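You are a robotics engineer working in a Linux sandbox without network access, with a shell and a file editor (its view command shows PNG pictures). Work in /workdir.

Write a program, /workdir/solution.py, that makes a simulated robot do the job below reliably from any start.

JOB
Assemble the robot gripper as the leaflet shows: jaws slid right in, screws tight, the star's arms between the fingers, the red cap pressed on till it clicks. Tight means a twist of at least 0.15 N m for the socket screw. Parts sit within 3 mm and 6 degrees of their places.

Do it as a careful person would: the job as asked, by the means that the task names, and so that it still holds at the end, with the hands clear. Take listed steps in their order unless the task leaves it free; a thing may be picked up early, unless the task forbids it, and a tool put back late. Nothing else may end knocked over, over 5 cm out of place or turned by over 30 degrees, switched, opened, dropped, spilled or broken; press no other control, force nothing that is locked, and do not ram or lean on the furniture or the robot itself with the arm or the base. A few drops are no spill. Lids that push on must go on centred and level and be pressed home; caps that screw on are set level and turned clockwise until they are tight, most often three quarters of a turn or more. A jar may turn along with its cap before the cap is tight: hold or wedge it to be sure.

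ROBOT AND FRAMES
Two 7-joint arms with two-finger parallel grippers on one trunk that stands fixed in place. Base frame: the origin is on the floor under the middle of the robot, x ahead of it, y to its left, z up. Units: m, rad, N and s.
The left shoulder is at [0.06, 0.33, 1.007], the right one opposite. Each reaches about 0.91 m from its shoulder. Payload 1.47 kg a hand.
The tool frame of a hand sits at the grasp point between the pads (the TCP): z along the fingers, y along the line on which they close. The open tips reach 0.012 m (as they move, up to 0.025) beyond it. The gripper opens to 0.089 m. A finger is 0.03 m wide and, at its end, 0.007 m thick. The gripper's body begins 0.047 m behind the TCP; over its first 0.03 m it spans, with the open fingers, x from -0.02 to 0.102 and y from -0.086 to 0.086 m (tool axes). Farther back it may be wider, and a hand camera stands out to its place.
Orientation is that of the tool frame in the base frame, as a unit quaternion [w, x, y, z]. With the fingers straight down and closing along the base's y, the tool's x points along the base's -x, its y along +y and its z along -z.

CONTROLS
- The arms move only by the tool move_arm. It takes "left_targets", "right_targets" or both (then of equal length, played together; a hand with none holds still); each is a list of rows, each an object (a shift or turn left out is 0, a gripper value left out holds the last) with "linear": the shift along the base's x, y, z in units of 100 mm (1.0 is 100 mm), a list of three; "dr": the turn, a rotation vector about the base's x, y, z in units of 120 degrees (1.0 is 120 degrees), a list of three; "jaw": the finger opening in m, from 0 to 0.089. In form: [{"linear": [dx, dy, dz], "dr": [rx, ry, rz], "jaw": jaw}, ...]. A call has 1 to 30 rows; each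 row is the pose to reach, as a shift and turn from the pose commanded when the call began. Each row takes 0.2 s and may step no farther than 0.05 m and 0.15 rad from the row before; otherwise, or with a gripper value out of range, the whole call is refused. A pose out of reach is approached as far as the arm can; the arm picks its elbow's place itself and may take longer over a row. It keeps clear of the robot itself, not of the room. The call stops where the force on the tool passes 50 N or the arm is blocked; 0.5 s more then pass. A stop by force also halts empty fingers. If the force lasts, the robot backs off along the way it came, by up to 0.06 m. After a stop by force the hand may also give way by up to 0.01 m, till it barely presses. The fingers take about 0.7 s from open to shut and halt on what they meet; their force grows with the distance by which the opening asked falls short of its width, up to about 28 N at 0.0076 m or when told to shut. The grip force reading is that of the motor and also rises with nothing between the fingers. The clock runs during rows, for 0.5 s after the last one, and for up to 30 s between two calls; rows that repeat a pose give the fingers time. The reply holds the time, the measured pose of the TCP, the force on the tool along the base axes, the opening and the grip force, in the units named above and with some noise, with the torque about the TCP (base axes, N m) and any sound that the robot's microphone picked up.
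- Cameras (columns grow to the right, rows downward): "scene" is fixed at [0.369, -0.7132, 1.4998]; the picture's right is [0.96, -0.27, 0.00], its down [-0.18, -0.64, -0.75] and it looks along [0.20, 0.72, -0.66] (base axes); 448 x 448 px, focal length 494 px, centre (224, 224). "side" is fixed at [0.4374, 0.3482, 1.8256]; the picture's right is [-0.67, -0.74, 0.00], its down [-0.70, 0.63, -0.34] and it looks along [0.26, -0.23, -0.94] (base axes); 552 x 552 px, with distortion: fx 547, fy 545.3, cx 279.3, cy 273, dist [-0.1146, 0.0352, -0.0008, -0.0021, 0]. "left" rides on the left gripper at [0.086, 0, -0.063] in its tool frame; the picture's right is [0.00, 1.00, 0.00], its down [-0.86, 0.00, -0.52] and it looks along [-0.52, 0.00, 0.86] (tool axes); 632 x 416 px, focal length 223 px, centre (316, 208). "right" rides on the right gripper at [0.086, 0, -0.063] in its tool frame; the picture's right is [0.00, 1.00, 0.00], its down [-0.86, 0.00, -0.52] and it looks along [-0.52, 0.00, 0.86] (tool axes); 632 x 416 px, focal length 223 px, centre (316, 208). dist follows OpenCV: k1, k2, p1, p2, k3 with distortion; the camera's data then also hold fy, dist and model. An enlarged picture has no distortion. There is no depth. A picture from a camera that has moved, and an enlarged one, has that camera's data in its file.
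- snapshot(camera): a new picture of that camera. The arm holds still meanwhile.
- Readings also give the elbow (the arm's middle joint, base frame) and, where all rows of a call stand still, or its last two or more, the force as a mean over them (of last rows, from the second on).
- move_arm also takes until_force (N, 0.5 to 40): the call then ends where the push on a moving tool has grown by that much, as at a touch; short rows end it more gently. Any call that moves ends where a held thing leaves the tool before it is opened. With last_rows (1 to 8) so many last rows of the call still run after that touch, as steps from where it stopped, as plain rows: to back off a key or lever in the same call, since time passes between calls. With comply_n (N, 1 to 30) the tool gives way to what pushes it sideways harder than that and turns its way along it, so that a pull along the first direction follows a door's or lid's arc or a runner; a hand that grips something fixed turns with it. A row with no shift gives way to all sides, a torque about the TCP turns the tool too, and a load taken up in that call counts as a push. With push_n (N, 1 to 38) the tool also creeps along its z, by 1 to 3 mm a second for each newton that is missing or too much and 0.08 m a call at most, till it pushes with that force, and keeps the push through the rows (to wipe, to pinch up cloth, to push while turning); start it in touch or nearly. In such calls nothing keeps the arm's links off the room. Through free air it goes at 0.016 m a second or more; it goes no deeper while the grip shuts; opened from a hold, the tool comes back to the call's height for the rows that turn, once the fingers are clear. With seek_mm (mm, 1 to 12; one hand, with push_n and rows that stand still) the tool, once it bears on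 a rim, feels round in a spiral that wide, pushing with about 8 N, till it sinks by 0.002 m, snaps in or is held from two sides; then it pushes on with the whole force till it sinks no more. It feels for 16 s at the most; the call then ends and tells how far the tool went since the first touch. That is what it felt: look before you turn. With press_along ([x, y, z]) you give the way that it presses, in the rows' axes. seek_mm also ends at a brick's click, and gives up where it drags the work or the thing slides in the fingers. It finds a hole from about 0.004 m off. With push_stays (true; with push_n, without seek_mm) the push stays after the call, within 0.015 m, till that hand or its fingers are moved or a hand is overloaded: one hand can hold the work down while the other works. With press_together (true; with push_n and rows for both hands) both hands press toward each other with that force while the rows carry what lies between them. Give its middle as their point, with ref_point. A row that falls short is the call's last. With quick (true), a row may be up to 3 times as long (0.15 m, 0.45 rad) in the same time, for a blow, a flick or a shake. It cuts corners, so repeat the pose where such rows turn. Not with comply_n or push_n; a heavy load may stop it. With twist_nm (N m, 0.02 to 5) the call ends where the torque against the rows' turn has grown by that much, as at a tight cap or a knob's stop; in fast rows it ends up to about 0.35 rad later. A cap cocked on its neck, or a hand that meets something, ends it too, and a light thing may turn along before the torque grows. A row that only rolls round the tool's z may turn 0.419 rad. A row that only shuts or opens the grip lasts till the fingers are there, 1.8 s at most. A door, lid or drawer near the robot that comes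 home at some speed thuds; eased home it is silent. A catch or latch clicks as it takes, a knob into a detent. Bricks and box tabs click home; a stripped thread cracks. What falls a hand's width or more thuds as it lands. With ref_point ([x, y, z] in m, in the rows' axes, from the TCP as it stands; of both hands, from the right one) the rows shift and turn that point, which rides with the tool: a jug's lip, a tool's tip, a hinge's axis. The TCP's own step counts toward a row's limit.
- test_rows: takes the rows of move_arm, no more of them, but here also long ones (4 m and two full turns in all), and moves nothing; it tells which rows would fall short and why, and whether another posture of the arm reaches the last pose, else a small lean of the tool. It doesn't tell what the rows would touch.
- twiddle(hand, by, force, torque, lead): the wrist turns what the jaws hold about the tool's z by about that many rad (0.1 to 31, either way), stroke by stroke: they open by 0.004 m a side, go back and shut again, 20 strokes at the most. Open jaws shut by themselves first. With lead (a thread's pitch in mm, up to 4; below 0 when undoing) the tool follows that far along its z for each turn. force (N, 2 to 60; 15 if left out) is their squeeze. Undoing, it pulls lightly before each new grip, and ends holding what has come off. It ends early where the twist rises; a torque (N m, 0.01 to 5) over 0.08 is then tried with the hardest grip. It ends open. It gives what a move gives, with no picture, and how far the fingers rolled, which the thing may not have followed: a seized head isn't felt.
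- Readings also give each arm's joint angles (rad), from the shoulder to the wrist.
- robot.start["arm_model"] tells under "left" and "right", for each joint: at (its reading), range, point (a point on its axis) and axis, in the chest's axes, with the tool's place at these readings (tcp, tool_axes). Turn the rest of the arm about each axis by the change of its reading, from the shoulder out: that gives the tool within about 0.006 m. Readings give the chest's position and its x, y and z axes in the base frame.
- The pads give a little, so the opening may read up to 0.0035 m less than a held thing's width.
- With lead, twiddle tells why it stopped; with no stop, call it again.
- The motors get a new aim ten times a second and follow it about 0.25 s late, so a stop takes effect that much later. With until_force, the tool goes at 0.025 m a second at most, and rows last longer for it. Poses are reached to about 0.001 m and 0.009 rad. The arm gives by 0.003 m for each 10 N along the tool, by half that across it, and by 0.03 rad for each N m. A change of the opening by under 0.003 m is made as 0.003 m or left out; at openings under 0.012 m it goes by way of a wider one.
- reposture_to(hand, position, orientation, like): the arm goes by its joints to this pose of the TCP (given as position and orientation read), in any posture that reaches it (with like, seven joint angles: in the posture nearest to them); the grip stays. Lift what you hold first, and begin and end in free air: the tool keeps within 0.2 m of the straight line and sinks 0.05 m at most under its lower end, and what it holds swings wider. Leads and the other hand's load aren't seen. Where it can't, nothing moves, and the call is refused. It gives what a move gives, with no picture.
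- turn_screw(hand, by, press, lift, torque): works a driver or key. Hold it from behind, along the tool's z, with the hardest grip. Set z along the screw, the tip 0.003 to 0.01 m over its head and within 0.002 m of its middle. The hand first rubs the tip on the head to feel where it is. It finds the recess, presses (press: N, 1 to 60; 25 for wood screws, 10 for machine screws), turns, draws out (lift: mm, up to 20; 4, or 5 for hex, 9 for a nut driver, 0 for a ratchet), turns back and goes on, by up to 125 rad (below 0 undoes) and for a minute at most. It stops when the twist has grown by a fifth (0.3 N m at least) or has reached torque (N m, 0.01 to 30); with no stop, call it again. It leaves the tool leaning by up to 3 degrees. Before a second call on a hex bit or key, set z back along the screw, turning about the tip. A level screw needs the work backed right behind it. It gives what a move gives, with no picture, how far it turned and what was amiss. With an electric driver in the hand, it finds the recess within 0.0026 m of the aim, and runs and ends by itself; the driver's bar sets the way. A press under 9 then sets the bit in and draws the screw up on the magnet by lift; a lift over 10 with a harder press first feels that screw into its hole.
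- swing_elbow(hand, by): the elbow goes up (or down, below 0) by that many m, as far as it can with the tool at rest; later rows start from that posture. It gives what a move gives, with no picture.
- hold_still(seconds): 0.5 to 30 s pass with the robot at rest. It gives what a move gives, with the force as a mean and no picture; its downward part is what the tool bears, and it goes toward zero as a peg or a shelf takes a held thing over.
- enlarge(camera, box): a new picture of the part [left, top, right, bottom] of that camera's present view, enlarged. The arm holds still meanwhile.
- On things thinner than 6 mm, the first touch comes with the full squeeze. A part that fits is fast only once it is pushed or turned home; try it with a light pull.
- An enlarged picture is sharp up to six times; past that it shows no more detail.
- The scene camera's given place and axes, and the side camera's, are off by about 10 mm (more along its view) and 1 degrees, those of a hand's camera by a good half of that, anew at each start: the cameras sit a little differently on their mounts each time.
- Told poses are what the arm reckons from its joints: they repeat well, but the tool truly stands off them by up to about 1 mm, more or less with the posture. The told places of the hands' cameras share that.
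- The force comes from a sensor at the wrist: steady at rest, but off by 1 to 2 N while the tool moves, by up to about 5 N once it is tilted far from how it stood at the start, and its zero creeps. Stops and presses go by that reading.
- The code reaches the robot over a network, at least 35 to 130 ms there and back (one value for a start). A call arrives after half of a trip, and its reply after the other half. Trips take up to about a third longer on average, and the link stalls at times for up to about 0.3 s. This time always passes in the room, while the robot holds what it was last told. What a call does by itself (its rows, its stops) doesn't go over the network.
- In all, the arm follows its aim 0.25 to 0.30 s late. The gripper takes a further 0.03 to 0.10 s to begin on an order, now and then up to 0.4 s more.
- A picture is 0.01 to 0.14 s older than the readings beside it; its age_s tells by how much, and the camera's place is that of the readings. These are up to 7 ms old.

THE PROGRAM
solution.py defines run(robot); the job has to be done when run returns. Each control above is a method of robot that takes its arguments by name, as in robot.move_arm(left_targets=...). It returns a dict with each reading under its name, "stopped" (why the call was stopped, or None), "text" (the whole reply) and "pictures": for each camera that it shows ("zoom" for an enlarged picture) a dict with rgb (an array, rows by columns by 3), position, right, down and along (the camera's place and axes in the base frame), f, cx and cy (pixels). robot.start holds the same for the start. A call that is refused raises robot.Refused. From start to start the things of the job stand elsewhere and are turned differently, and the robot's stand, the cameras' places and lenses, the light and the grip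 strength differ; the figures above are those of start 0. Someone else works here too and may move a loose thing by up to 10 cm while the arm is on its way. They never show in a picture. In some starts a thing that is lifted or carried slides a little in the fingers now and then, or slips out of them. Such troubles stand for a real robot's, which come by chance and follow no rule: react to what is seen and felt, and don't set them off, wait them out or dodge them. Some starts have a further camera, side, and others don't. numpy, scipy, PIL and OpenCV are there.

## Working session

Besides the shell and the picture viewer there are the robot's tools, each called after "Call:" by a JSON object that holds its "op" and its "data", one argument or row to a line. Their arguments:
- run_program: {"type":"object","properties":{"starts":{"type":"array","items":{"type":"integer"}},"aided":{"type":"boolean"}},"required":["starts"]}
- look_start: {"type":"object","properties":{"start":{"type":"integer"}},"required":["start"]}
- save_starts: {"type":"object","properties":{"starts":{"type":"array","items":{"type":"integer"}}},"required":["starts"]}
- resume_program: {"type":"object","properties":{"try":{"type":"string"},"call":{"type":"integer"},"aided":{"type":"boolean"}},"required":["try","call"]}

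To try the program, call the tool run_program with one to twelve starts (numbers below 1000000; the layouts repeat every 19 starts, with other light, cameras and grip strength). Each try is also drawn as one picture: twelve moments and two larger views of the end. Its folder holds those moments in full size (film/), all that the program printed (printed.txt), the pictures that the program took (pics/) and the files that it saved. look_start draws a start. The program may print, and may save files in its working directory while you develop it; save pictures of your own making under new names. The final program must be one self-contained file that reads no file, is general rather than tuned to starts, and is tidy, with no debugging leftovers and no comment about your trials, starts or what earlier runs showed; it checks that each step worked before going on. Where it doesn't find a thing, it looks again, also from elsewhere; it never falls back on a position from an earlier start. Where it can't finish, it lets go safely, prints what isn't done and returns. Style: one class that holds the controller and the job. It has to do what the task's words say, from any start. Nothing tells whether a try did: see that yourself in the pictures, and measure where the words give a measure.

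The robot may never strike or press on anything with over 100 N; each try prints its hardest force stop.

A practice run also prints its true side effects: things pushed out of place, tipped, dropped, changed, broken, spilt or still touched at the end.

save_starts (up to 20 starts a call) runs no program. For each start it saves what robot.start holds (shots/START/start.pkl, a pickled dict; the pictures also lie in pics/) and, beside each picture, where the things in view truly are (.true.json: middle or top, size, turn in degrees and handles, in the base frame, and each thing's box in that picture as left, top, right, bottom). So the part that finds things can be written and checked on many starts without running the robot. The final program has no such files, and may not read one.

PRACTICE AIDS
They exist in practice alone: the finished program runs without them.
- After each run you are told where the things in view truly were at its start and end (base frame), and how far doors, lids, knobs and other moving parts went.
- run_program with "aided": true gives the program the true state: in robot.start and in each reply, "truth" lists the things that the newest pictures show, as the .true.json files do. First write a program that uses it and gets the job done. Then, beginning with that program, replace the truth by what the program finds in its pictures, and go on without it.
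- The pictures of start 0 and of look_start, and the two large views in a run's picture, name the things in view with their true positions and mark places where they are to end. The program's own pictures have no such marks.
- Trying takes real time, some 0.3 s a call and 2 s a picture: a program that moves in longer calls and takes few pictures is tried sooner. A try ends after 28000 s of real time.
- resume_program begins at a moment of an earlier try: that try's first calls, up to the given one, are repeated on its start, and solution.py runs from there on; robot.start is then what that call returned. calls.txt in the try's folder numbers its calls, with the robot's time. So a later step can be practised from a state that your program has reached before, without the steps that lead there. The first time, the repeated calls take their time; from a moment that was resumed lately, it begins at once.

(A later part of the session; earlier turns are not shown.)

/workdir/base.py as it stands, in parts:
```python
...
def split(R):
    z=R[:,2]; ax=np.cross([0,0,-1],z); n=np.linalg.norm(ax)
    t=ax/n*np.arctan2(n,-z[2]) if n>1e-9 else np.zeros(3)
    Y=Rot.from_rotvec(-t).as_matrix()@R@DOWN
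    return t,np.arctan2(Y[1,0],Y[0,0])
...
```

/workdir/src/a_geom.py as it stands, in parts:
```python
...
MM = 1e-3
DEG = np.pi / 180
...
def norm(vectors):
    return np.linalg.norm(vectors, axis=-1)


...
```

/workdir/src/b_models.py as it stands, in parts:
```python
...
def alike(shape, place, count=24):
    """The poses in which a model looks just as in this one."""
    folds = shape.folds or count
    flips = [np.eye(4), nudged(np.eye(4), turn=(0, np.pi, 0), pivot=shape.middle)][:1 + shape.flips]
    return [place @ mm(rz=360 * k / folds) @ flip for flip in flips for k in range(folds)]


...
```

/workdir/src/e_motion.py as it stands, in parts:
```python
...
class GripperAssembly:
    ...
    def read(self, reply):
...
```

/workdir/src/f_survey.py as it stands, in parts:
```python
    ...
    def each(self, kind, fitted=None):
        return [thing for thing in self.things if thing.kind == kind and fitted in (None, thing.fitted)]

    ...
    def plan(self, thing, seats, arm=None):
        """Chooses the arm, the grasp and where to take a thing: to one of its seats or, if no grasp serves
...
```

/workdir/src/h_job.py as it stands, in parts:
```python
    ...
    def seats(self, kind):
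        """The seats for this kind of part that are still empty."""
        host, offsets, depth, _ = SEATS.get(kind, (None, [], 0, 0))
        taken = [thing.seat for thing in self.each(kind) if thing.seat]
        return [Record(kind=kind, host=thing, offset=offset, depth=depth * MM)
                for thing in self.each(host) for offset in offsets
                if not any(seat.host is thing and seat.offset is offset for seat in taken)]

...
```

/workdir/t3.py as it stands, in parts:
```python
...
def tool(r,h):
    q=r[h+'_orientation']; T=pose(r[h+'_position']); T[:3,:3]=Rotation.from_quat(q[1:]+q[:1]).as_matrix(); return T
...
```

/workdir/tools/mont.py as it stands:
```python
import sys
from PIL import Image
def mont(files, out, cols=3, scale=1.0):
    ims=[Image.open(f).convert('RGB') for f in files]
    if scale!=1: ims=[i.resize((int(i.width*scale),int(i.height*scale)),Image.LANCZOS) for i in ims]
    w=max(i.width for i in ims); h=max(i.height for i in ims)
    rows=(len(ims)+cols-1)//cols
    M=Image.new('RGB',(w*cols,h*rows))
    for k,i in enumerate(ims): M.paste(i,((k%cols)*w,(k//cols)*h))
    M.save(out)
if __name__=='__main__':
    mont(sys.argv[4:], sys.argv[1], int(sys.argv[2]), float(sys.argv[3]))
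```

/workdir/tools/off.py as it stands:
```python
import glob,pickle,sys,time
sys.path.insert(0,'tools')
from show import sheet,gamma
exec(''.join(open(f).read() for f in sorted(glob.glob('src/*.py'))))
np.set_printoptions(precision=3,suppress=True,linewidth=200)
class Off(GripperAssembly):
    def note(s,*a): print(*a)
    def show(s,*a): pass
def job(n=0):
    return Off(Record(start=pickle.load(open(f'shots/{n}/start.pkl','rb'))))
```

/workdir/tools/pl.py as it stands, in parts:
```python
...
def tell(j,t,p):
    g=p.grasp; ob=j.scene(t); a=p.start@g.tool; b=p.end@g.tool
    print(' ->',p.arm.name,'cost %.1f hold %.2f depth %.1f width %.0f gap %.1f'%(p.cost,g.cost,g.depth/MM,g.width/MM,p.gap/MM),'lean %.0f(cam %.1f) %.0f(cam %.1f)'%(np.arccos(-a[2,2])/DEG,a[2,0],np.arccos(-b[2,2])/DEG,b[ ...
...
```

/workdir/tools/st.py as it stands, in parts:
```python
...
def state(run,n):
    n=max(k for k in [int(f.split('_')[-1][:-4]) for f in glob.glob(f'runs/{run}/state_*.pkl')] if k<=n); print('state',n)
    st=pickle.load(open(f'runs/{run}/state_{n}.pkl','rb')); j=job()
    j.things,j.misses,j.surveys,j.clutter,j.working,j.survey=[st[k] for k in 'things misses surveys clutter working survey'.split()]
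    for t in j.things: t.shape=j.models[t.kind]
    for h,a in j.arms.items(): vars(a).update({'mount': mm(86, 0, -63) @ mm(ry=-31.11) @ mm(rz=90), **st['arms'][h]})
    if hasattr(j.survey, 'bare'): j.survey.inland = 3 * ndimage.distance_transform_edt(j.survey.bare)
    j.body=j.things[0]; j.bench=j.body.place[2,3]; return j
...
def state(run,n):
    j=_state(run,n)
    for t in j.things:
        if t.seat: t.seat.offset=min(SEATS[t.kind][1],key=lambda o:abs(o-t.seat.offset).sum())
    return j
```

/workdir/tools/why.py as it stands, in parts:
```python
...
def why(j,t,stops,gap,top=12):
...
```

```bash
cd /workdir && ls runs/033_start4/o03{04,09,10,15}_*.jpg runs/033_start4/o0{396,400,402}_*.jpg; python3 tools/mont.py v/m.png 3 0.8 runs/033_start4/o0304_*.jpg runs/033_start4/o0309_*.jpg runs/033_start4/o0310_*.jpg runs/033_start4/o0315_*.jpg runs/033_start4/o0396_*.jpg runs/033_start4/o0400_*.jpg; cat tools/st.py | head -80; cat dev_hooks.py | head -70
```

```text
runs/033_start4/o0304_4.jpg
runs/033_start4/o0309_5.jpg
runs/033_start4/o0310_6.jpg
runs/033_start4/o0315_7.jpg
runs/033_start4/o0396_9.jpg
runs/033_start4/o0400_1.jpg
runs/033_start4/o0402_2.jpg
exec(open('tools/off.py').read())
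import json,os,re
def state(run,n):
    n=max(k for k in [int(f.split('_')[-1][:-4]) for f in glob.glob(f'runs/{run}/state_*.pkl')] if k<=n); print('state',n)
    st=pickle.load(open(f'runs/{run}/state_{n}.pkl','rb')); j=job()
    j.things,j.misses,j.surveys,j.clutter,j.working,j.survey=[st[k] for k in 'things misses surveys clutter working survey'.split()]
    for t in j.things: t.shape=j.models[t.kind]
    for h,a in j.arms.items(): vars(a).update({'mount': mm(86, 0, -63) @ mm(ry=-31.11) @ mm(rz=90), **st['arms'][h]})
    if hasattr(j.survey, 'bare'): j.survey.inland = 3 * ndimage.distance_transform_edt(j.survey.bare)
    j.body=j.things[0]; j.bench=j.body.place[2,3]; return j
def pics(j,run,n,count=12):
    hands={}
    for l in open(f'runs/{run}/replies.txt'):
        m=re.match(r"## (\d+) move_arm \{'(\w+)_targets",l)
        if m: hands[int(m[1])]=(m[2],float(re.search(m[2]+r'_gripper_width: ([-\d.]+)',l)[1]))
    out=[]
    calls=[int(l.split()[0]) for l in open(f'runs/{run}/calls.txt') if l.split()[-1]=='enlarge']
    for k,f in [x for x in zip(calls,sorted(glob.glob(f'runs/{run}/pics/*_zoom.png'),key=lambda f:int(os.path.basename(f).split('_')[0]))) if x[0]<=n][-count:]:
        p=json.load(open(f[:-3]+'json')); p['rgb']=cv2.imread(f)[...,::-1]
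        v=make_view(p); h,v.opening=hands[max(i for i in hands if i<k)]; v.n=k; out.append(j.calibrated(j.arms[h],v))
    return out
def crop(v,point,half,size=300,things=(),g=.7):
    l=carry(inv(v.camera),np.array(point,float)); u,w=pixels(v,l); s=size/(2*half*v.f/l[2]); A=np.array([[s,0,size/2-s*u],[0,s,size/2-s*w]])
    im=cv2.warpAffine((255*(v.rgb/255.)**g).astype(np.uint8),A,(size,size),flags=cv2.INTER_CUBIC)
    for sh,pl in things:
        for x,y in pixels(v,carry(inv(v.camera)@pl,visible_edges(v,sh,pl)[0]))*s+A[:,2]: cv2.circle(im,(int(x*16),int(y*16)),14,(255,0,255),-1,cv2.LINE_AA,4)
    return im
def save(T,cols=4,name='v/m.png'):
    T=T+[T[0]*0]*(-len(T)%cols); cv2.imwrite(name,np.vstack([np.hstack(T[i:i+cols]) for i in range(0,len(T),cols)])[...,::-1])
def nearest(V,p,k=4): return [v for v in sorted(V,key=lambda v:norm(v.camera[:3,3]-p)) if in_picture(v,pixels(v,carry(inv(v.camera),np.array(p,float))))][:k]
def logged(run):
    out=[]
    with open(f'runs/{run}/views.pkl','rb') as f:
        while True:
            try: out.append(pickle.load(f))
            except (EOFError,pickle.UnpicklingError): return out
def as_view(j,r):
    v=view_of(cv2.imdecode(r['png'],1),r['camera'],r['f'],r['centre']); v.tool,v.opening=r['tool'],r['opening']
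    v.screens=[(j.models['fingertip'],v.tool@p) for p in fingertip_poses(v.opening)]; return v
def inspections(run):
    L=logged(run); ns={int(l.split()[1][1:]) for l in open(f'runs/{run}/out.txt') if ' inspect ' in l}
    return [[r for r in L if r['n']==n][:2] for n in sorted(ns)]
_state=state
def state(run,n):
    j=_state(run,n)
    for t in j.things:
        if t.seat: t.seat.offset=min(SEATS[t.kind][1],key=lambda o:abs(o-t.seat.offset).sum())
    return j


import pickle, time, traceback, os, resource
np.set_printoptions(precision=3, suppress=True, linewidth=220)
KIND={'bronze guide sleeve':'sleeve','piston':'piston','blue chip cover':'cover','black base jaw':'jaw','dowel pin':'dowel','aluminium finger':'finger','brass pusher star':'star','socket screw':'screw','tee handle hex key':'key','red retaining cap':'cap'}
class Proxy:
    def __init__(s, robot): s.r, s.n, s.start, s.Refused, s.truth, s.log = robot, 0, robot.start, robot.Refused, robot.start.get('truth'), open('replies.txt', 'w')
    def __getattr__(s, name):
        def call(**kw):
            s.n += 1; out = getattr(s.r, name)(**kw); s.truth = out.get('truth') or s.truth
            if name not in ('enlarge', 'snapshot'): print('##', s.n, name, {k: (len(v) if k.endswith('targets') else v) for k, v in kw.items()}, out['text'].replace('\n', ' | '), file=s.log, flush=True)
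            return out
        return call
class Dev(GripperAssembly):
    shots = 0
    def note(s, *a):
        def f(x):
            if isinstance(x, (float, np.floating)): return f'{x:.4f}' if abs(x) < 0.1 else f'{x:.2f}'
            if isinstance(x, np.ndarray): return '[' + ' '.join(f'{v:.3f}' if abs(x).max() < 1.2 and x.size == 3 and x[2] > 0.7 else f'{v:.2f}' if abs(x).max() < 1 else f'{v:.1f}' for v in x.ravel()) + ']'
            return str(x)
        with open('out.txt', 'a') as o: print(f"{s.reply['clock']:.0f}s #{s.robot.n}", *map(f, a), file=o)
    def apart(s, axes, a, b): return np.r_[(b - a)[:3, 3] @ axes[:3, :3] / MM, turn_between(a, b) @ axes[:3, :3] / DEG]
    def sounds(s): return [l for l in s.reply['text'].split('\n') if 'sound' in l.lower() or 'hear' in l.lower()] or ''
    def truth(s, kind, place):
        c = [t for t in s.robot.truth or [] if KIND.get(t['name']) == kind]
        if not c: return ''
        t = min(c, key=lambda t: norm(t['centre'] - place[:3, 3])); return f"truth {t['centre']} yaw {t['yaw']} tilt {t['tilt']} {t['foot_top_z']}"
    def show(s, views, shape, place, screens=()):
        for view in views:
            im = (255 * (view.rgb / 255.) ** 0.7).astype(np.uint8)
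            for u, v in pixels(view, carry(inv(view.camera) @ place, visible_edges(view, shape, place, screens)[0])): cv2.circle(im, (int(u * 16), int(v * 16)), 18, (255, 0, 255), -1, cv2.LINE_AA, 4)
            s.shots += 1; name = f'o{s.robot.n:04d}_{s.shots % 10}'; cv2.putText(im, name, (3, 16), 0, 0.6, (255, 255, 0), 2); cv2.imwrite(name + '.jpg', im[..., ::-1])
            kind = [k for k, m in s.models.items() if m is shape]
            with open('views.pkl', 'ab') as o: pickle.dump(dict(n=s.robot.n, kind=kind, place=place, png=cv2.imencode('.jpg', view.rgb, [cv2.IMWRITE_JPEG_QUALITY, 97, cv2.IMWRITE_JPEG_SAMPLING_FACTOR, cv2.IMWRITE_JPEG_SAMPLING_FACTOR_444])[1], camera=view.camera, f=view.f, centre=view.centre, tool=getattr(view, 'tool', None), opening=getattr(view, 'opening', 0), things=[(t.kind, t.place, t.fitted) for t in s.things]), o)
    def peek(s, arm, screw):
        if not s.robot.truth: return ''
        s.robot.enlarge(camera=arm.name, box=[216, 60, 416, 300]); return s.truth('screw', screw.place) + s.truth('jaw', screw.place)
    def checkpoint(s, tag):
        s.note('CHECK', tag, time.strftime('%H:%M:%S'), 'cpu', int(time.process_time()), 'MB', resource.getrusage(0).ru_maxrss // 1000)
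        for t in s.things: t.shape = None
        pickle.dump(dict(new=1, flags=(s.stock_known, s.reviewed), things=s.things, misses=[], surveys=s.surveys, clutter=s.clutter, working=s.working, survey=Record(inland=s.survey.inland, corner=s.survey.corner),
                         arms={h: dict(mount=a.mount, mount_error=a.mount_error, base_error=a.base_error, bias=a.bias, grip=a.grip, held=a.held, sent=a.sent) for h, a in s.arms.items()}, start={k: v for k, v in s.first.items() if k in ('arm_model', 'chest position')} | {'pictures': {h: {**s.first['pictures'][h], 'rgb': np.broadcast_to(np.uint8(0), s.first['pictures'][h]['rgb'].shape).shape} for h in HANDS}}), open(f'state_{s.robot.n}.pkl', 'wb'))
        for t in s.things: t.shape = s.models[t.kind]
def make(robot):
    p = Proxy(robot); st = None
    if RESUME:
        st = pickle.load(open(RESUME, 'rb')); [q.update(rgb=np.zeros(q['rgb'], np.uint8)) for q in st['start']['pictures'].values() if isinstance(q['rgb'], tuple)]; p.n = int(RESUME.split('_')[-1][:-4])
        p.start = {**p.hold_still(seconds=0.5), **st['start']}
    j = Dev(p); j.first = p.start
    if st:
        if 'new' in st:
            j.things, j.misses, j.surveys = st['things'], st['misses'], st['surveys']; j.stock_known, j.reviewed = st.get('flags', (True, False))
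            for t in j.things:
                t.shape = j.models[t.kind]
                if t.seat: t.seat.offset = min(SEATS[t.kind][1], key=lambda o: abs(o - t.seat.offset).sum())
            for h, a in j.arms.items(): vars(a).update({'mount': mm(86, 0, -63) @ mm(ry=-31.11) @ mm(rz=90), **st['arms'][h]})
        else:
            for t in st['things']: vars(j.add(t['kind'], t['place'])).update(t)
            for h, a in j.arms.items(): a.mount_error, a.base_error, a.bias, a.grip, held = st['arms'][h]
        j.body = j.things[0]; j.bench = j.body.place[2, 3]; j.clutter, j.working, j.survey = st['clutter'], st['working'], st['survey']
        if hasattr(j.survey, 'bare'): j.survey.inland = 3 * ndimage.distance_transform_edt(j.survey.bare)
        j.read(p.start)
    return j
def run(robot):
    j = make(robot)
    try: (EXPERIMENT or Dev.work)(j)
    except Exception: j.note(traceback.format_exc()[-1500:]); print('FAILED')
```

View /workdir/v/m.png

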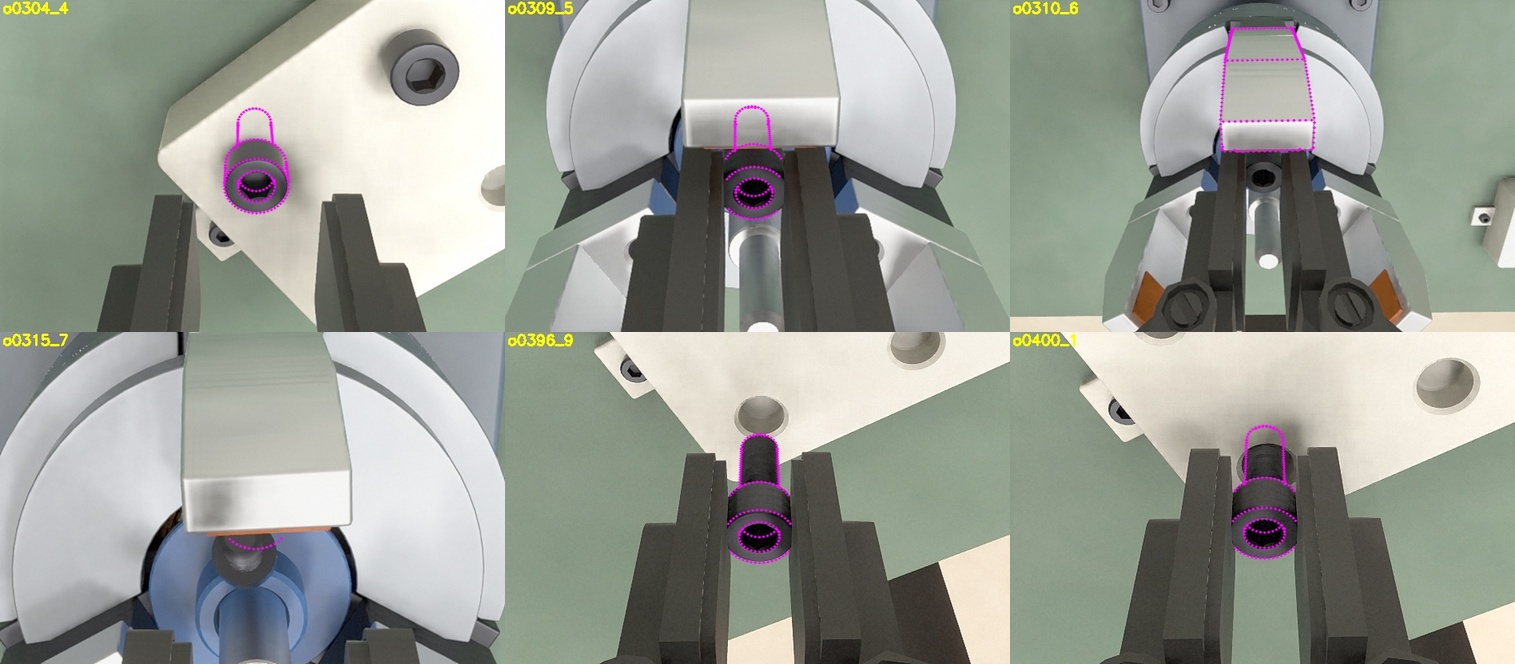

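```bash
cd /workdir && grep -E "^## (399|405|438) " runs/033_start4/replies.txt | sed 's/left_[a-z_ ]*: [^|]*|//g' | cut -c1-700; python3 - <<'E'
import glob,re
import numpy as np
for f in sorted(glob.glob('runs/0[23]*/out.txt')):
    kind=None;closed=None;first=False
    for l in open(f):
        m=re.search(r'FIT (\w+)',l)
        if m: kind=m[1]
        m=re.search(r' closed ([\d.]+)',l)
        if m: closed=float(m[1]); first=True
        m=re.search(r' plan [lr]\w+ [\d.]+ ([\d.]+) [\d.]+ ([\d.]+)',l)
        if m: pl=m[1],m[2]
        m=re.search(r'#(\d+) +grip \[([^\]]*)\] (\S+) (\S+) (\S+)',l)
        if m and first:
            first=False
            v=np.array(m[2].split(),float)
            if np.linalg.norm(v[:3])>2.5 and float(m[4])>0.4: print(f[5:-8],m[1],kind,pl,v.round(1).tolist(),m[3],m[4],closed,m[5])
E
```

```text
## 399 move_arm {'right_targets': 13, 'until_force': 7} clock: 995.8 |         right_position: [0.5748, -0.1545, 0.798] | right_orientation: [0.001, 0.967, -0.255, 0.018] | right_ft_force: [-0.2, 0.1, 0.1] | right_torque: [0.0, 0.06, 0.01] | right_gripper_width: 0.0127 | right_gripper_force: 22.9 | right_joint angles: [-0.07, 0.497, 0.435, 1.953, -0.339, 0.731, 1.084] | right_elbow: [0.243, -0.321, 1.2419] | right joints allow a turn about the tool's z of: [2.793, -4.538] | chest position: [0.0001, 0.0001, 1.0069] | chest axes: [[1.0, 0.0, 0.0], [0.0, 1.0, 0.0], [0.0, 0.0, 1.0]] | stopped in row 11 (right hand): the force on the tool changed by as much as was asked; the commanded pose now li
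## 405 move_arm {'right_targets': 13, 'until_force': 7} clock: 1001.9 |         right_position: [0.5745, -0.1545, 0.7979] | right_orientation: [0.004, 0.966, -0.256, 0.024] | right_ft_force: [0.1, -0.4, 0.0] | right_torque: [0.05, 0.09, 0.01] | right_gripper_width: 0.0127 | right_gripper_force: 23.1 | right_joint angles: [-0.056, 0.49, 0.421, 1.96, -0.347, 0.721, 1.096] | right_elbow: [0.2409, -0.319, 1.2428] | right joints allow a turn about the tool's z of: [2.793, -4.538] | chest position: [0.0001, 0.0001, 1.0069] | chest axes: [[1.0, 0.0, 0.0], [0.0, 1.0, 0.0], [0.0, 0.0, 1.0]] | stopped in row 11 (right hand): the force on the tool changed by as much as was asked; the commanded pose now
## 438 move_arm {'right_targets': 1} clock: 1034.8 |          right_position: [0.5706, -0.1541, 0.8141] | right_orientation: [0.009, 0.962, -0.257, 0.089] | right_ft_force: [0.3, -0.1, -0.5] | right_mean force: [0.21, 0.03, -0.67] | right_torque: [0.0, 0.09, 0.03] | right_gripper_width: 0.0041 | right_gripper_force: 0.1 | right_joint angles: [0.026, 0.391, 0.346, 2.066, -0.435, 0.613, 1.208] | right_elbow: [0.2169, -0.3081, 1.259] | right joints allow a turn about the tool's z of: [2.793, -4.712] | chest position: [0.0001, 0.0001, 1.0069] | chest axes: [[1.0, 0.0, 0.0], [0.0, 1.0, 0.0], [0.0, 0.0, 1.0]]
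021_start2 381 finger ('0.0280', '8.00') [1.1, 0.2, 4.3, -0.1, 1.2, 0.1] 0.24 0.60 0.0241 0.0241
022_start1 130 jaw ('0.0050', '0.0000') [-0.7, 0.6, 2.8, -0.1, -0.7, -0.2] 0.49 0.71 0.02 0.0200
022_start10 141 jaw ('0.0050', '0.0000') [-1.1, 0.4, 2.7, -0.2, -1.7, 0.1] 0.47 0.76 0.0201 0.0201
022_start10 338 finger ('0.0280', '8.00') [2.0, 0.2, 3.8, -0.1, 2.4, 0.0] 0.25 0.62 0.0241 0.0241
022_start11 114 jaw ('0.0080', '8.00') [0.5, 0.2, 4.7, -0.1, 2.1, 0.1] 0.22 0.70 0.0201 0.0201
024_start11 496 dowel ('0.0065', '22.00') [-7.8, 0.0, -8.8, -0.1, 14.5, 0.0] 0.0000 0.67 0.0099 0.0099
024_start11 666 finger ('0.0065', '60.00') [4.6, 0.2, -3.1, 0.1, 1.6, -0.3] 0.35 0.44 0.018 0.0180
024_start12 250 dowel ('0.0040', '120.00') [-2.0, -0.3, 9.6, -0.0, 12.7, 0.1] 0.40 0.69 0.0099 0.0099
024_start4 111 piston ('0.0280', '22.00') [-2.2, -0.1, 4.8, 0.1, 0.5, 0.0] 0.43 0.54 0.0139 0.0137
024_start4 290 jaw ('0.0050', '0.0000') [-0.9, -0.3, 3.9, 0.1, -1.1, -0.0] 0.44 0.78 0.0199 0.0199
024_start6 495 screw ('0.0050', '75.00') [-5.3, 0.8, 4.6, -0.4, 0.9, 0.4] 0.53 0.66 0.0128 0.0128
028_start14 229 star ('0.0220', '120.00') [2.9, -0.4, -0.5, 0.2, -5.4, 0.1] 0.36 0.45 0.0122 0.0122
029_start13 348 screw ('0.0065', '0.0000') [-4.0, -0.2, 4.8, 0.1, -0.1, 0.1] 0.55 0.69 0.0116 0.0116
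029_start7 495 screw ('0.0080', '0.0000') [-3.1, -0.4, 2.6, 0.1, -0.3, 0.0] 0.58 0.68 0.0133 0.0133
029_start8 275 finger ('0.0280', '0.0000') [1.7, -0.1, 5.7, 0.0, 3.2, -0.0] 0.39 0.68 0.024 0.0240
030_start5 270 piston ('0.0130', '60.00') [-10.5, -0.7, 15.6, 0.2, -18.4, -0.2] 0.17 0.62 0.0137 0.0137
030_start5 542 screw ('0.0080', '7.00') [6.6, -0.0, 4.4, 0.1, 39.5, -0.0] 0.58 0.84 0.013 0.0130
030_start5 1327 key ('0.0100', '60.00') [4.0, -0.1, 21.7, 0.2, 8.5, -0.1] 0.56 0.81 0.076 0.0760
030_start5 1459 key ('0.0080', '60.00') [-3.9, -0.2, -3.6, 0.2, -5.7, 0.1] 0.11 0.76 0.0061 0.0061
030_start5 1515 key ('0.0065', '60.00') [1.5, 0.1, -2.1, 0.2, 1.2, -0.0] 0.65 0.65 0.076 0.0760
030_start5 1607 key ('0.0065', '135.00') [3.9, -0.7, -4.7, -0.3, -3.2, 0.0] 0.68 0.68 0.076 0.0760
030_start7 343 screw ('0.0065', '0.0000') [-3.5, -0.9, 1.7, 0.0, -1.2, 0.5] 0.57 0.66 0.0118 0.0118
030_start7 1290 key ('0.0130', '60.00') [1.2, 0.1, 20.6, -0.0, 6.0, -0.0] 0.14 0.75 0.0759 0.0759
030_start7 1602 key ('0.0080', '120.00') [-0.9, -0.0, 4.5, -0.1, 6.3, 0.2] 0.40 0.59 0.0059 0.0059
032_start5 200 key ('0.0050', '120.00') [8.6, 0.7, 33.1, 0.1, 14.3, -0.6] 0.28 0.50 0.0061 0.0061
033_start0 318 finger ('0.0280', '7.00') [9.2, -0.1, -0.3, 0.2, 19.6, -0.1] 0.19 0.55 0.0241 0.0241
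033_start13 302 finger ('0.0280', '7.00') [4.0, 0.2, -2.2, -0.1, 22.2, 0.1] 0.34 0.63 0.0241 0.0241
033_start13 472 key ('0.0065', '120.00') [-10.5, 0.8, -10.6, 0.4, 7.6, 0.1] 0.40 0.62 0.0762 0.0762
033_start18 423 finger ('0.0280', '15.00') [-8.1, 0.0, 12.3, -0.3, -3.0, -0.0] 0.28 0.65 0.0239 0.0239
033_start4 309 screw ('0.0065', '7.00') [-11.6, 0.1, 11.4, -0.0, -0.3, -0.0] 0.39 0.52 0.0132 0.0115
033_start7 345 screw ('0.0080', '0.0000') [-3.1, -0.2, 2.6, -0.0, -0.7, 0.2] 0.58 0.68 0.0133 0.0133
```

```bash
cd /workdir && sed -n '95,207p' src/b_models.py; cat tools/pl.py tools/why.py | head -60
```

```text
# Opposite faces to grip by: a frame midway between them with its y across, the width between them,
# and the faces' extent along that frame's x and z.
GRIP_FACES = {
    "sleeve": [(mm(), 47.2, (0, 0), (1, 23.5))],
    "piston": [(mm(), 13.9, (0, 0), (45, 87)), (mm(), 37.7, (0, 0), (1, 22))],
    "jaw": [(mm(), 19.8, (-13, 22), (9, 30.5)), (mm(4.5, rz=90), 37.9, (-9, 9), (19, 30.5)),
            (mm(rz=90), 46.9, (-8, 8), (0, 17)), (mm(z=15.45, rx=90), 30.9, (-13, 22), (-9, 9))],
    "cover": [(mm(), 24, (0, 0), (3, 14)), (mm(), 45, (0, 0), (-1, 3))],
    "dowel": [(mm(), 10, (0, 0), (1, 21)), (mm(z=11, rx=90), 22, (-3, 3), (-3, 3))],
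    "finger": [(mm(), 23.8, (3, 14), (2, 60)), (mm(0.2, rz=90), 39.6, (-11, 11), (0, 12.5)),
               (mm(11.15, rz=90), 17.7, (-11, 11), (14, 40))],
    "screw": [(mm(), 13, (0, 0), (20, 27.5)), (mm(), 8, (0, 0), (1, 19)), (mm(z=13.9, rx=90), 27.8, (-3, 3), (-3, 3))],
    "star": [(mm(), 21.5, (0, 0), (4, 13.5)), (mm(), 11.8, (10, 42), (0, 3.6))],
    "cap": [(mm(), 20, (0, 0), (0, 12.8))],
    "key": [(mm(rz=90), 76, (-5, 5), (109, 119)), (mm(rz=90), 5.9, (0, 0), (60, 75))],
}


# ---------------------------------------------------------------- the robot's hand

FINGERS_DOWN = mm(ry=180)
LENS = np.array([86, 0, -63]) * MM
ARM_RADIUS = 0.085


def tip_reach(opening):
    """How far the fingertips stand beyond the TCP: their links swing on an arc."""
    return np.sqrt(0.055 ** 2 - (opening / 2 - 0.009) ** 2) - 0.0299


def fingertip_poses(opening):
    return [mm(rz=side) @ pose((0, opening / 2, tip_reach(opening))) for side in (0, 180)]


@functools.lru_cache(maxsize=None)
def hand_model(opening_mm):
    """The hand and wrist in the tool frame: solids, points all over them and the extra room that each point needs."""
    half, tip, heel = opening_mm / 2, tip_reach(opening_mm * MM) / MM, 62 + 0.27 * opening_mm
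    pads = [solid(outline, span, at=place @ SIDE_ON) for place in fingertip_poses(opening_mm * MM)
            for outline, span in ((tongue(15.7, -40, 0, 3.7), (-7, 0)), (tongue(7.9, -40, -7.1, 7.2), (-13.8, -6)))]
    links = [(half + 1, tip - 40), (half + 17, tip - 40), (half + 40, tip - 52), (heel, tip - 60), (heel, -75),
             (5, -75), (5, -47)]
    bulk = [*[solid(links, (-15, 15), at=mm(rz=a) @ SIDE_ON) for a in (-90, 90)],
            solid([(-19.5, -46.5), (27.5, -46.5), (36, -140), (36, -150), (-36, -150), (-36, -140)], (-50, 50),
                  at=SIDE_ON),
            solid([(73, -77), (97, -62), (108, -83), (35, -125), (35, -112), (77, -86)], (-15, 15), at=SIDE_ON),
            box((-55, -25), (-45, 45), (-116, -79)),
            rod(40, -190, -145),
            rod(ARM_RADIUS / MM, -340, -185)]
    fine, rough = skin_of(pads, 3 * MM), skin_of(bulk, 8 * MM)
    return Record(solids=pads + bulk, points=np.r_[fine, rough], margins=np.repeat((0, 3 * MM), (len(fine), len(rough))))


def tool_pose(position, yaw, lean=(0, 0, 0)):
    return pose(position, lean) @ pose(turn=UP * yaw) @ FINGERS_DOWN


def lean_and_yaw(tool):
    lean = swing(-UP, tool[:3, 2])
    return lean, heading((pose(turn=-lean) @ tool @ FINGERS_DOWN)[:3, 0])


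def grasps_of(shape, faces):
    """Ways to hold a model: the tool's pose in the model's frame, the width, and how poor the hold is."""
    grasps = []
    pitches = [*range(-165, 181, 15), -22, -11, -7, 7, 11, 22]
    offsets = (3.5, 7, 10, 13, 15.5, 18, 21, 24)[:8 if shape.folds else 6]
    offsets = [0] + [side * offset for side in (1, -1) for offset in offsets]
    for (frame, width, across, heights), pitch in itertools.product(faces, pitches):
        if shape.folds == 0 and (pitch < 0 if across == (0, 0) else pitch != 90):
            continue
        tool = frame @ FINGERS_DOWN @ mm(ry=pitch)
        face = carry(inv(tool) @ frame, grid(np.linspace(*across, 9), [0], np.linspace(*heights, 61)) * MM) / MM
        pads = hand_model(round(width + 2)).points[::3]
        pads = pads[pads[:, 2] > -0.06]
        for depth, offset in itertools.product((4, 5, 6.5, 8, 10, 13, 15.5, 18, 22, 28)[width > 10:], offsets):
            tip = face[:, 2].min() + depth
            covered = face[face[:, 2] < tip - 1]
            centre = covered[:, 0].mean() + offset
            contact = covered[abs(covered[:, 0] - centre) < 13.5]
            length = norm(np.ptp(contact, axis=0)) if len(contact) else 0
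            held = tool @ pose((centre * MM, 0, tip * MM - tip_reach(width * MM)))
            if length < 3.5 or tip > face[:, 2].max() + 5 or any(
                    clearance([(shape, inv(held @ mm(z=-back)))], pads, MM).min() < 0.4 * MM for back in (0, 12)):
                continue
            cost = (5 / length) ** 2 + 3 / length + 0.4 * (offset / 10) ** 2 + 1.5 * (np.ptp(heights) < 5)
            grasps += [Record(tool=held @ mm(rz=side), width=width * MM, depth=depth * MM, cost=cost)
                       for side in (0, 180)]
    return grasps


def shows_tip(grip, width):
    """Whether the key is held by its handle's ends, with its tip in the camera's sight."""
    return width > 0.05 and -15 * DEG < np.arctan2(-grip[0, 2], -grip[2, 2]) < 63 * DEG


def alike(shape, place, count=24):
    """The poses in which a model looks just as in this one."""
    folds = shape.folds or count
    flips = [np.eye(4), nudged(np.eye(4), turn=(0, np.pi, 0), pivot=shape.middle)][:1 + shape.flips]
    return [place @ mm(rz=360 * k / folds) @ flip for flip in flips for k in range(folds)]


@functools.lru_cache(maxsize=None)
def hand_corners(opening_mm):
    """The few points of the hand that are the first to meet something."""
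    opening = opening_mm * MM
    pad = np.r_[grid([-15.7, 15.7], [0.5, 7], [-3.5, -20]), grid([-12, -4, 4, 12], [0.5, 7], [0]),
                grid([-5, 5], [13.8], [-9]), grid([-15, 15], [17], [-42]), grid([0], [40], [-52])] * MM
    bulk = np.r_[grid([-22, 0, 30], [-50, -25, 0, 25, 50], [-44]), grid([-55], [-45, 0, 45], [-79]), [(97, 0, -60)],
                 [(x, y, -185) for x, y in arc(ARM_RADIUS / MM, 0, 315, count=8)]] * MM
    return np.concatenate([carry(place, pad) for place in fingertip_poses(opening)] + [bulk])
exec(open('tools/st.py').read())
STATE={'sleeve':53,'piston':134,'jaw':230,'cover':249,'dowel':307,'finger':385,'screw':449,'star':871,'cap':891}
def setup(kind,bx,by,k,dx,dy,yaw,z=0):
    j=state('021_start2',STATE[kind]); sh=pose((bx-j.body.place[0,3],by-j.body.place[1,3],0))
    for t in j.things: t.place=sh@t.place
    j.clutter=[(m,sh@p) for m,p in j.clutter]; j.survey.corner=j.survey.corner+sh[:3,3]
    t=j.each(kind,fitted=False)[0]; t.place=pose(j.body.place[:3,3]+(dx,dy,z),UP*yaw*DEG)@t.shape.rests[k].place
    return j,t
def tell(j,t,p):
    g=p.grasp; ob=j.scene(t); a=p.start@g.tool; b=p.end@g.tool
    print(' ->',p.arm.name,'cost %.1f hold %.2f depth %.1f width %.0f gap %.1f'%(p.cost,g.cost,g.depth/MM,g.width/MM,p.gap/MM),'lean %.0f(cam %.1f) %.0f(cam %.1f)'%(np.arccos(-a[2,2])/DEG,a[2,0],np.arccos(-b[2,2])/DEG,b[2,0]),'strain %.2f %.2f'%(j.strain(p.arm,a),j.strain(p.arm,b)),'crowd %.2f %.2f'%(j.exact_crowding(g,(None,p.start),ob,p.gap)[0],j.exact_crowding(g,(p.seat,p.end),ob,2.5*MM)[0]),'to',p.seat and p.seat.host.kind,p.end[2,:3].round(1))
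if __name__=='__main__':
  for a in eval(sys.argv[1]):
    j,t=setup(*a); t0=time.time()
    try: tell(j,t,j.plan(t,j.seats(t.kind)))
    except RuntimeError as e: print(e)
    print(a,'%.1fs'%(time.time()-t0))
exec(open('tools/pl.py').read().split("if __name__")[0])
import collections
def why(j,t,stops,gap,top=12):
    ob=j.scene(t); G=j.grasps.setdefault(t.kind,None) or grasps_of(t.shape,GRIP_FACES[t.kind]); j.grasps[t.kind]=G
    st,cr=j.rough_costs(G,stops,ob,gap); c=st.min(0)+cr+np.array([g.cost for g in G])[:,None]; print(len(G),'grasps; reach',np.isfinite(st.min((0,2))).sum(),'rough',np.isfinite(c.min(1)).sum())
    seen=collections.OrderedDict(); ok=set()
    for k in np.argsort(c.min(1))[:min(150,np.isfinite(c.min(1)).sum())]:
        e=c[k].argmin(); g=G[k]; x,spot=j.exact_crowding(g,stops[e],ob,gap); b=stops[e][1]@g.tool
        key=(round(g.width/MM),round(np.arccos(-g.tool[2,2])/DEG),round(np.arccos(-b[2,2])/DEG),float(round(b[2,0],1)),bool(np.isfinite(x)))
        seen.setdefault(key,(round(c[k,e],1),st[:,k,e].round(1),round(float(x),1),spot.round(3),b[:3,3].round(3)))
    for k,v in list(seen.items())[:top]: print(k,*v)
if __name__=='__main__':
  for run,n in (('029_start8',729),('029_start13',981)):
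    j=state(run,n); t=j.each('key')[0]; print(t.place.round(3), j.each('holder')[0].place[:3,3])
    why(j,t,[(None,p) for p in alike(t.shape,t.place)],4*MM); why(j,t,j.goals(t,j.seats('key')),2.5*MM)
```

```bash
cd /workdir && cat > /tmp/t1.py <<'E'
exec(open('tools/why.py').read().split("\nif __name__")[0])
j=state('033_start8',601); t=j.each('dowel',fitted=False)[0]; print(t.place.round(3), j.bench)
t0=time.time(); p=j.plan(t,j.seats('dowel')); tell(j,t,p); print(time.time()-t0)
print([ (r.place[2,:3].round(2), r.steady) for r in t.shape.rests])
why(j,t,[(None,p) for p in alike(t.shape,t.place)],4*MM,30)
G=j.grasps['dowel']; print(len(G)); 
import collections
c=collections.defaultdict(list)
for g in G: c[(round(g.width/MM),round(np.arccos(-g.tool[2,2])/DEG))].append((round(g.cost,2),round(g.depth/MM,1)))
for k,v in c.items(): print(k,len(v),min(v),sorted({d for _,d in v}))
E
python3 /tmp/t1.py 2>&1 | cut -c1-200
```

```text
state 601
[[ 0.002 -0.864  0.503  0.554]
 [-0.004 -0.503 -0.864 -0.246]
 [ 1.    -0.    -0.004  0.745]
 [ 0.     0.     0.     1.   ]] 0.7393863364291804
  plan pass 0.005 2232 13 inf
  plan pass 0.0025 2232 1 inf
  plan pass 0.004 2232 29 11.297704520094392
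  plan pass 0.002 2232 3 11.297704520094392
 -> right cost 11.3 hold 0.92 depth 5.0 width 22 gap 4.0 lean 0(cam 0.0) 0(cam -0.0) strain 0.27 0.28 crowd 0.14 0.16 to None [ 1. -0.  0.]
9.9225492477417
[(array([0., 0., 1.]), np.True_), (array([ 1., -0.,  0.]), np.True_)]
2232 grasps; reach 308 rough 246
(10, 90, 0, -0.0, True) 1.0 [inf 0.3] 0.5 [ 0.552 -0.274  0.741] [ 0.559 -0.255  0.766]
(10, 75, 15, -0.3, True) 1.2 [inf 0.1] 0.4 [ 0.55  -0.271  0.741] [ 0.561 -0.258  0.768]
(10, 105, 15, -0.3, True) 1.2 [inf 0.1] 0.4 [ 0.55  -0.271  0.741] [ 0.561 -0.258  0.768]
(22, 90, 0, 0.0, True) 1.3 [inf 0.3] 0.1 [ 0.559 -0.281  0.743] [ 0.559 -0.255  0.768]
(10, 75, 15, 0.3, True) 1.3 [inf 0.3] 0.4 [ 0.55  -0.271  0.741] [ 0.561 -0.258  0.768]
(10, 105, 15, 0.3, True) 1.3 [inf 0.3] 0.4 [ 0.55  -0.271  0.741] [ 0.561 -0.258  0.768]
(22, 90, 15, -0.3, True) 1.4 [inf 0.1] 0.3 [ 0.575 -0.272  0.742] [ 0.559 -0.256  0.769]
(10, 75, 15, 0.3, False) 1.5 [0.4 0.6] inf [ 0.539 -0.252  0.74 ] [ 0.556 -0.249  0.767]
(10, 105, 15, 0.3, False) 1.5 [0.4 0.6] inf [ 0.539 -0.252  0.74 ] [ 0.556 -0.249  0.767]
(10, 105, 15, -0.3, False) 1.8 [inf 0.6] inf [ 0.539 -0.252  0.74 ] [ 0.556 -0.249  0.767]
(10, 75, 15, -0.3, False) 1.8 [inf 0.6] inf [ 0.539 -0.252  0.74 ] [ 0.556 -0.249  0.767]
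(10, 120, 30, -0.5, True) 1.8 [inf 0.3] 1.1 [ 0.55  -0.27   0.741] [ 0.564 -0.262  0.769]
(10, 120, 30, -0.5, False) 1.8 [inf 0.3] inf [ 0.549 -0.268  0.74 ] [ 0.563 -0.261  0.768]
(10, 60, 30, -0.5, True) 1.9 [inf 0.3] 1.1 [ 0.55 -0.27  0.74] [ 0.564 -0.263  0.769]
(10, 60, 30, -0.5, False) 1.9 [inf 0.3] inf [ 0.549 -0.269  0.74 ] [ 0.563 -0.261  0.768]
(10, 120, 30, 0.5, True) 2.0 [inf 0.5] 1.1 [ 0.55  -0.27   0.741] [ 0.564 -0.262  0.769]
(10, 120, 30, 0.5, False) 2.0 [inf 0.5] inf [ 0.549 -0.268  0.74 ] [ 0.563 -0.261  0.768]
(10, 60, 30, 0.5, True) 2.0 [inf 0.5] 1.1 [ 0.55 -0.27  0.74] [ 0.564 -0.263  0.769]
(10, 60, 30, 0.5, False) 2.0 [inf 0.5] inf [ 0.549 -0.269  0.74 ] [ 0.563 -0.261  0.768]
(22, 90, 0, 0.0, False) 2.1 [inf 0.3] inf [ 0.551 -0.286  0.74 ] [ 0.551 -0.26   0.765]
(22, 90, 30, -0.5, False) 2.2 [inf 0.3] inf [ 0.661 -0.254  0.859] [ 0.558 -0.256  0.769]
(10, 45, 45, -0.7, False) 2.5 [inf 0.8] inf [ 0.483 -0.153  0.743] [ 0.552 -0.243  0.767]
(10, 135, 45, -0.7, False) 2.5 [inf 0.8] inf [ 0.483 -0.153  0.743] [ 0.552 -0.243  0.767]
2232
(10, 0) 144 (np.float64(0.21), 22.0) [5.0, 6.5, 8.0, 10.0, 13.0, 15.5, 18.0, 22.0]
(10, 15) 144 (np.float64(0.21), 22.0) [5.0, 6.5, 8.0, 10.0, 13.0, 15.5, 18.0, 22.0]
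(10, 30) 152 (np.float64(0.21), 22.0) [5.0, 6.5, 8.0, 10.0, 13.0, 15.5, 18.0, 22.0]
(10, 45) 148 (np.float64(0.21), 15.5) [4.0, 5.0, 6.5, 8.0, 10.0, 13.0, 15.5, 18.0]
(10, 60) 120 (np.float64(0.21), 13.0) [4.0, 5.0, 6.5, 8.0, 10.0, 13.0]
(10, 75) 118 (np.float64(0.21), 6.5) [4.0, 5.0, 6.5, 8.0, 10.0]
(10, 90) 52 (np.float64(0.21), 4.0) [4.0, 5.0]
(10, 105) 118 (np.float64(0.21), 6.5) [4.0, 5.0, 6.5, 8.0, 10.0]
(10, 120) 124 (np.float64(0.21), 13.0) [4.0, 5.0, 6.5, 8.0, 10.0, 13.0]
(10, 135) 148 (np.float64(0.21), 15.5) [4.0, 5.0, 6.5, 8.0, 10.0, 13.0, 15.5, 18.0]
(10, 150) 152 (np.float64(0.21), 22.0) [5.0, 6.5, 8.0, 10.0, 13.0, 15.5, 18.0, 22.0]
(10, 165) 144 (np.float64(0.21), 22.0) [5.0, 6.5, 8.0, 10.0, 13.0, 15.5, 18.0, 22.0]
(10, 180) 144 (np.float64(0.21), 22.0) [5.0, 6.5, 8.0, 10.0, 13.0, 15.5, 18.0, 22.0]
(10, 7) 144 (np.float64(0.21), 22.0) [5.0, 6.5, 8.0, 10.0, 13.0, 15.5, 18.0, 22.0]
(10, 11) 144 (np.float64(0.21), 22.0) [5.0, 6.5, 8.0, 10.0, 13.0, 15.5, 18.0, 22.0]
(10, 22) 148 (np.float64(0.21), 22.0) [5.0, 6.5, 8.0, 10.0, 13.0, 15.5, 18.0, 22.0]
(22, 90) 88 (np.float64(0.7), 8.0) [5.0, 6.5, 8.0, 10.0]
```

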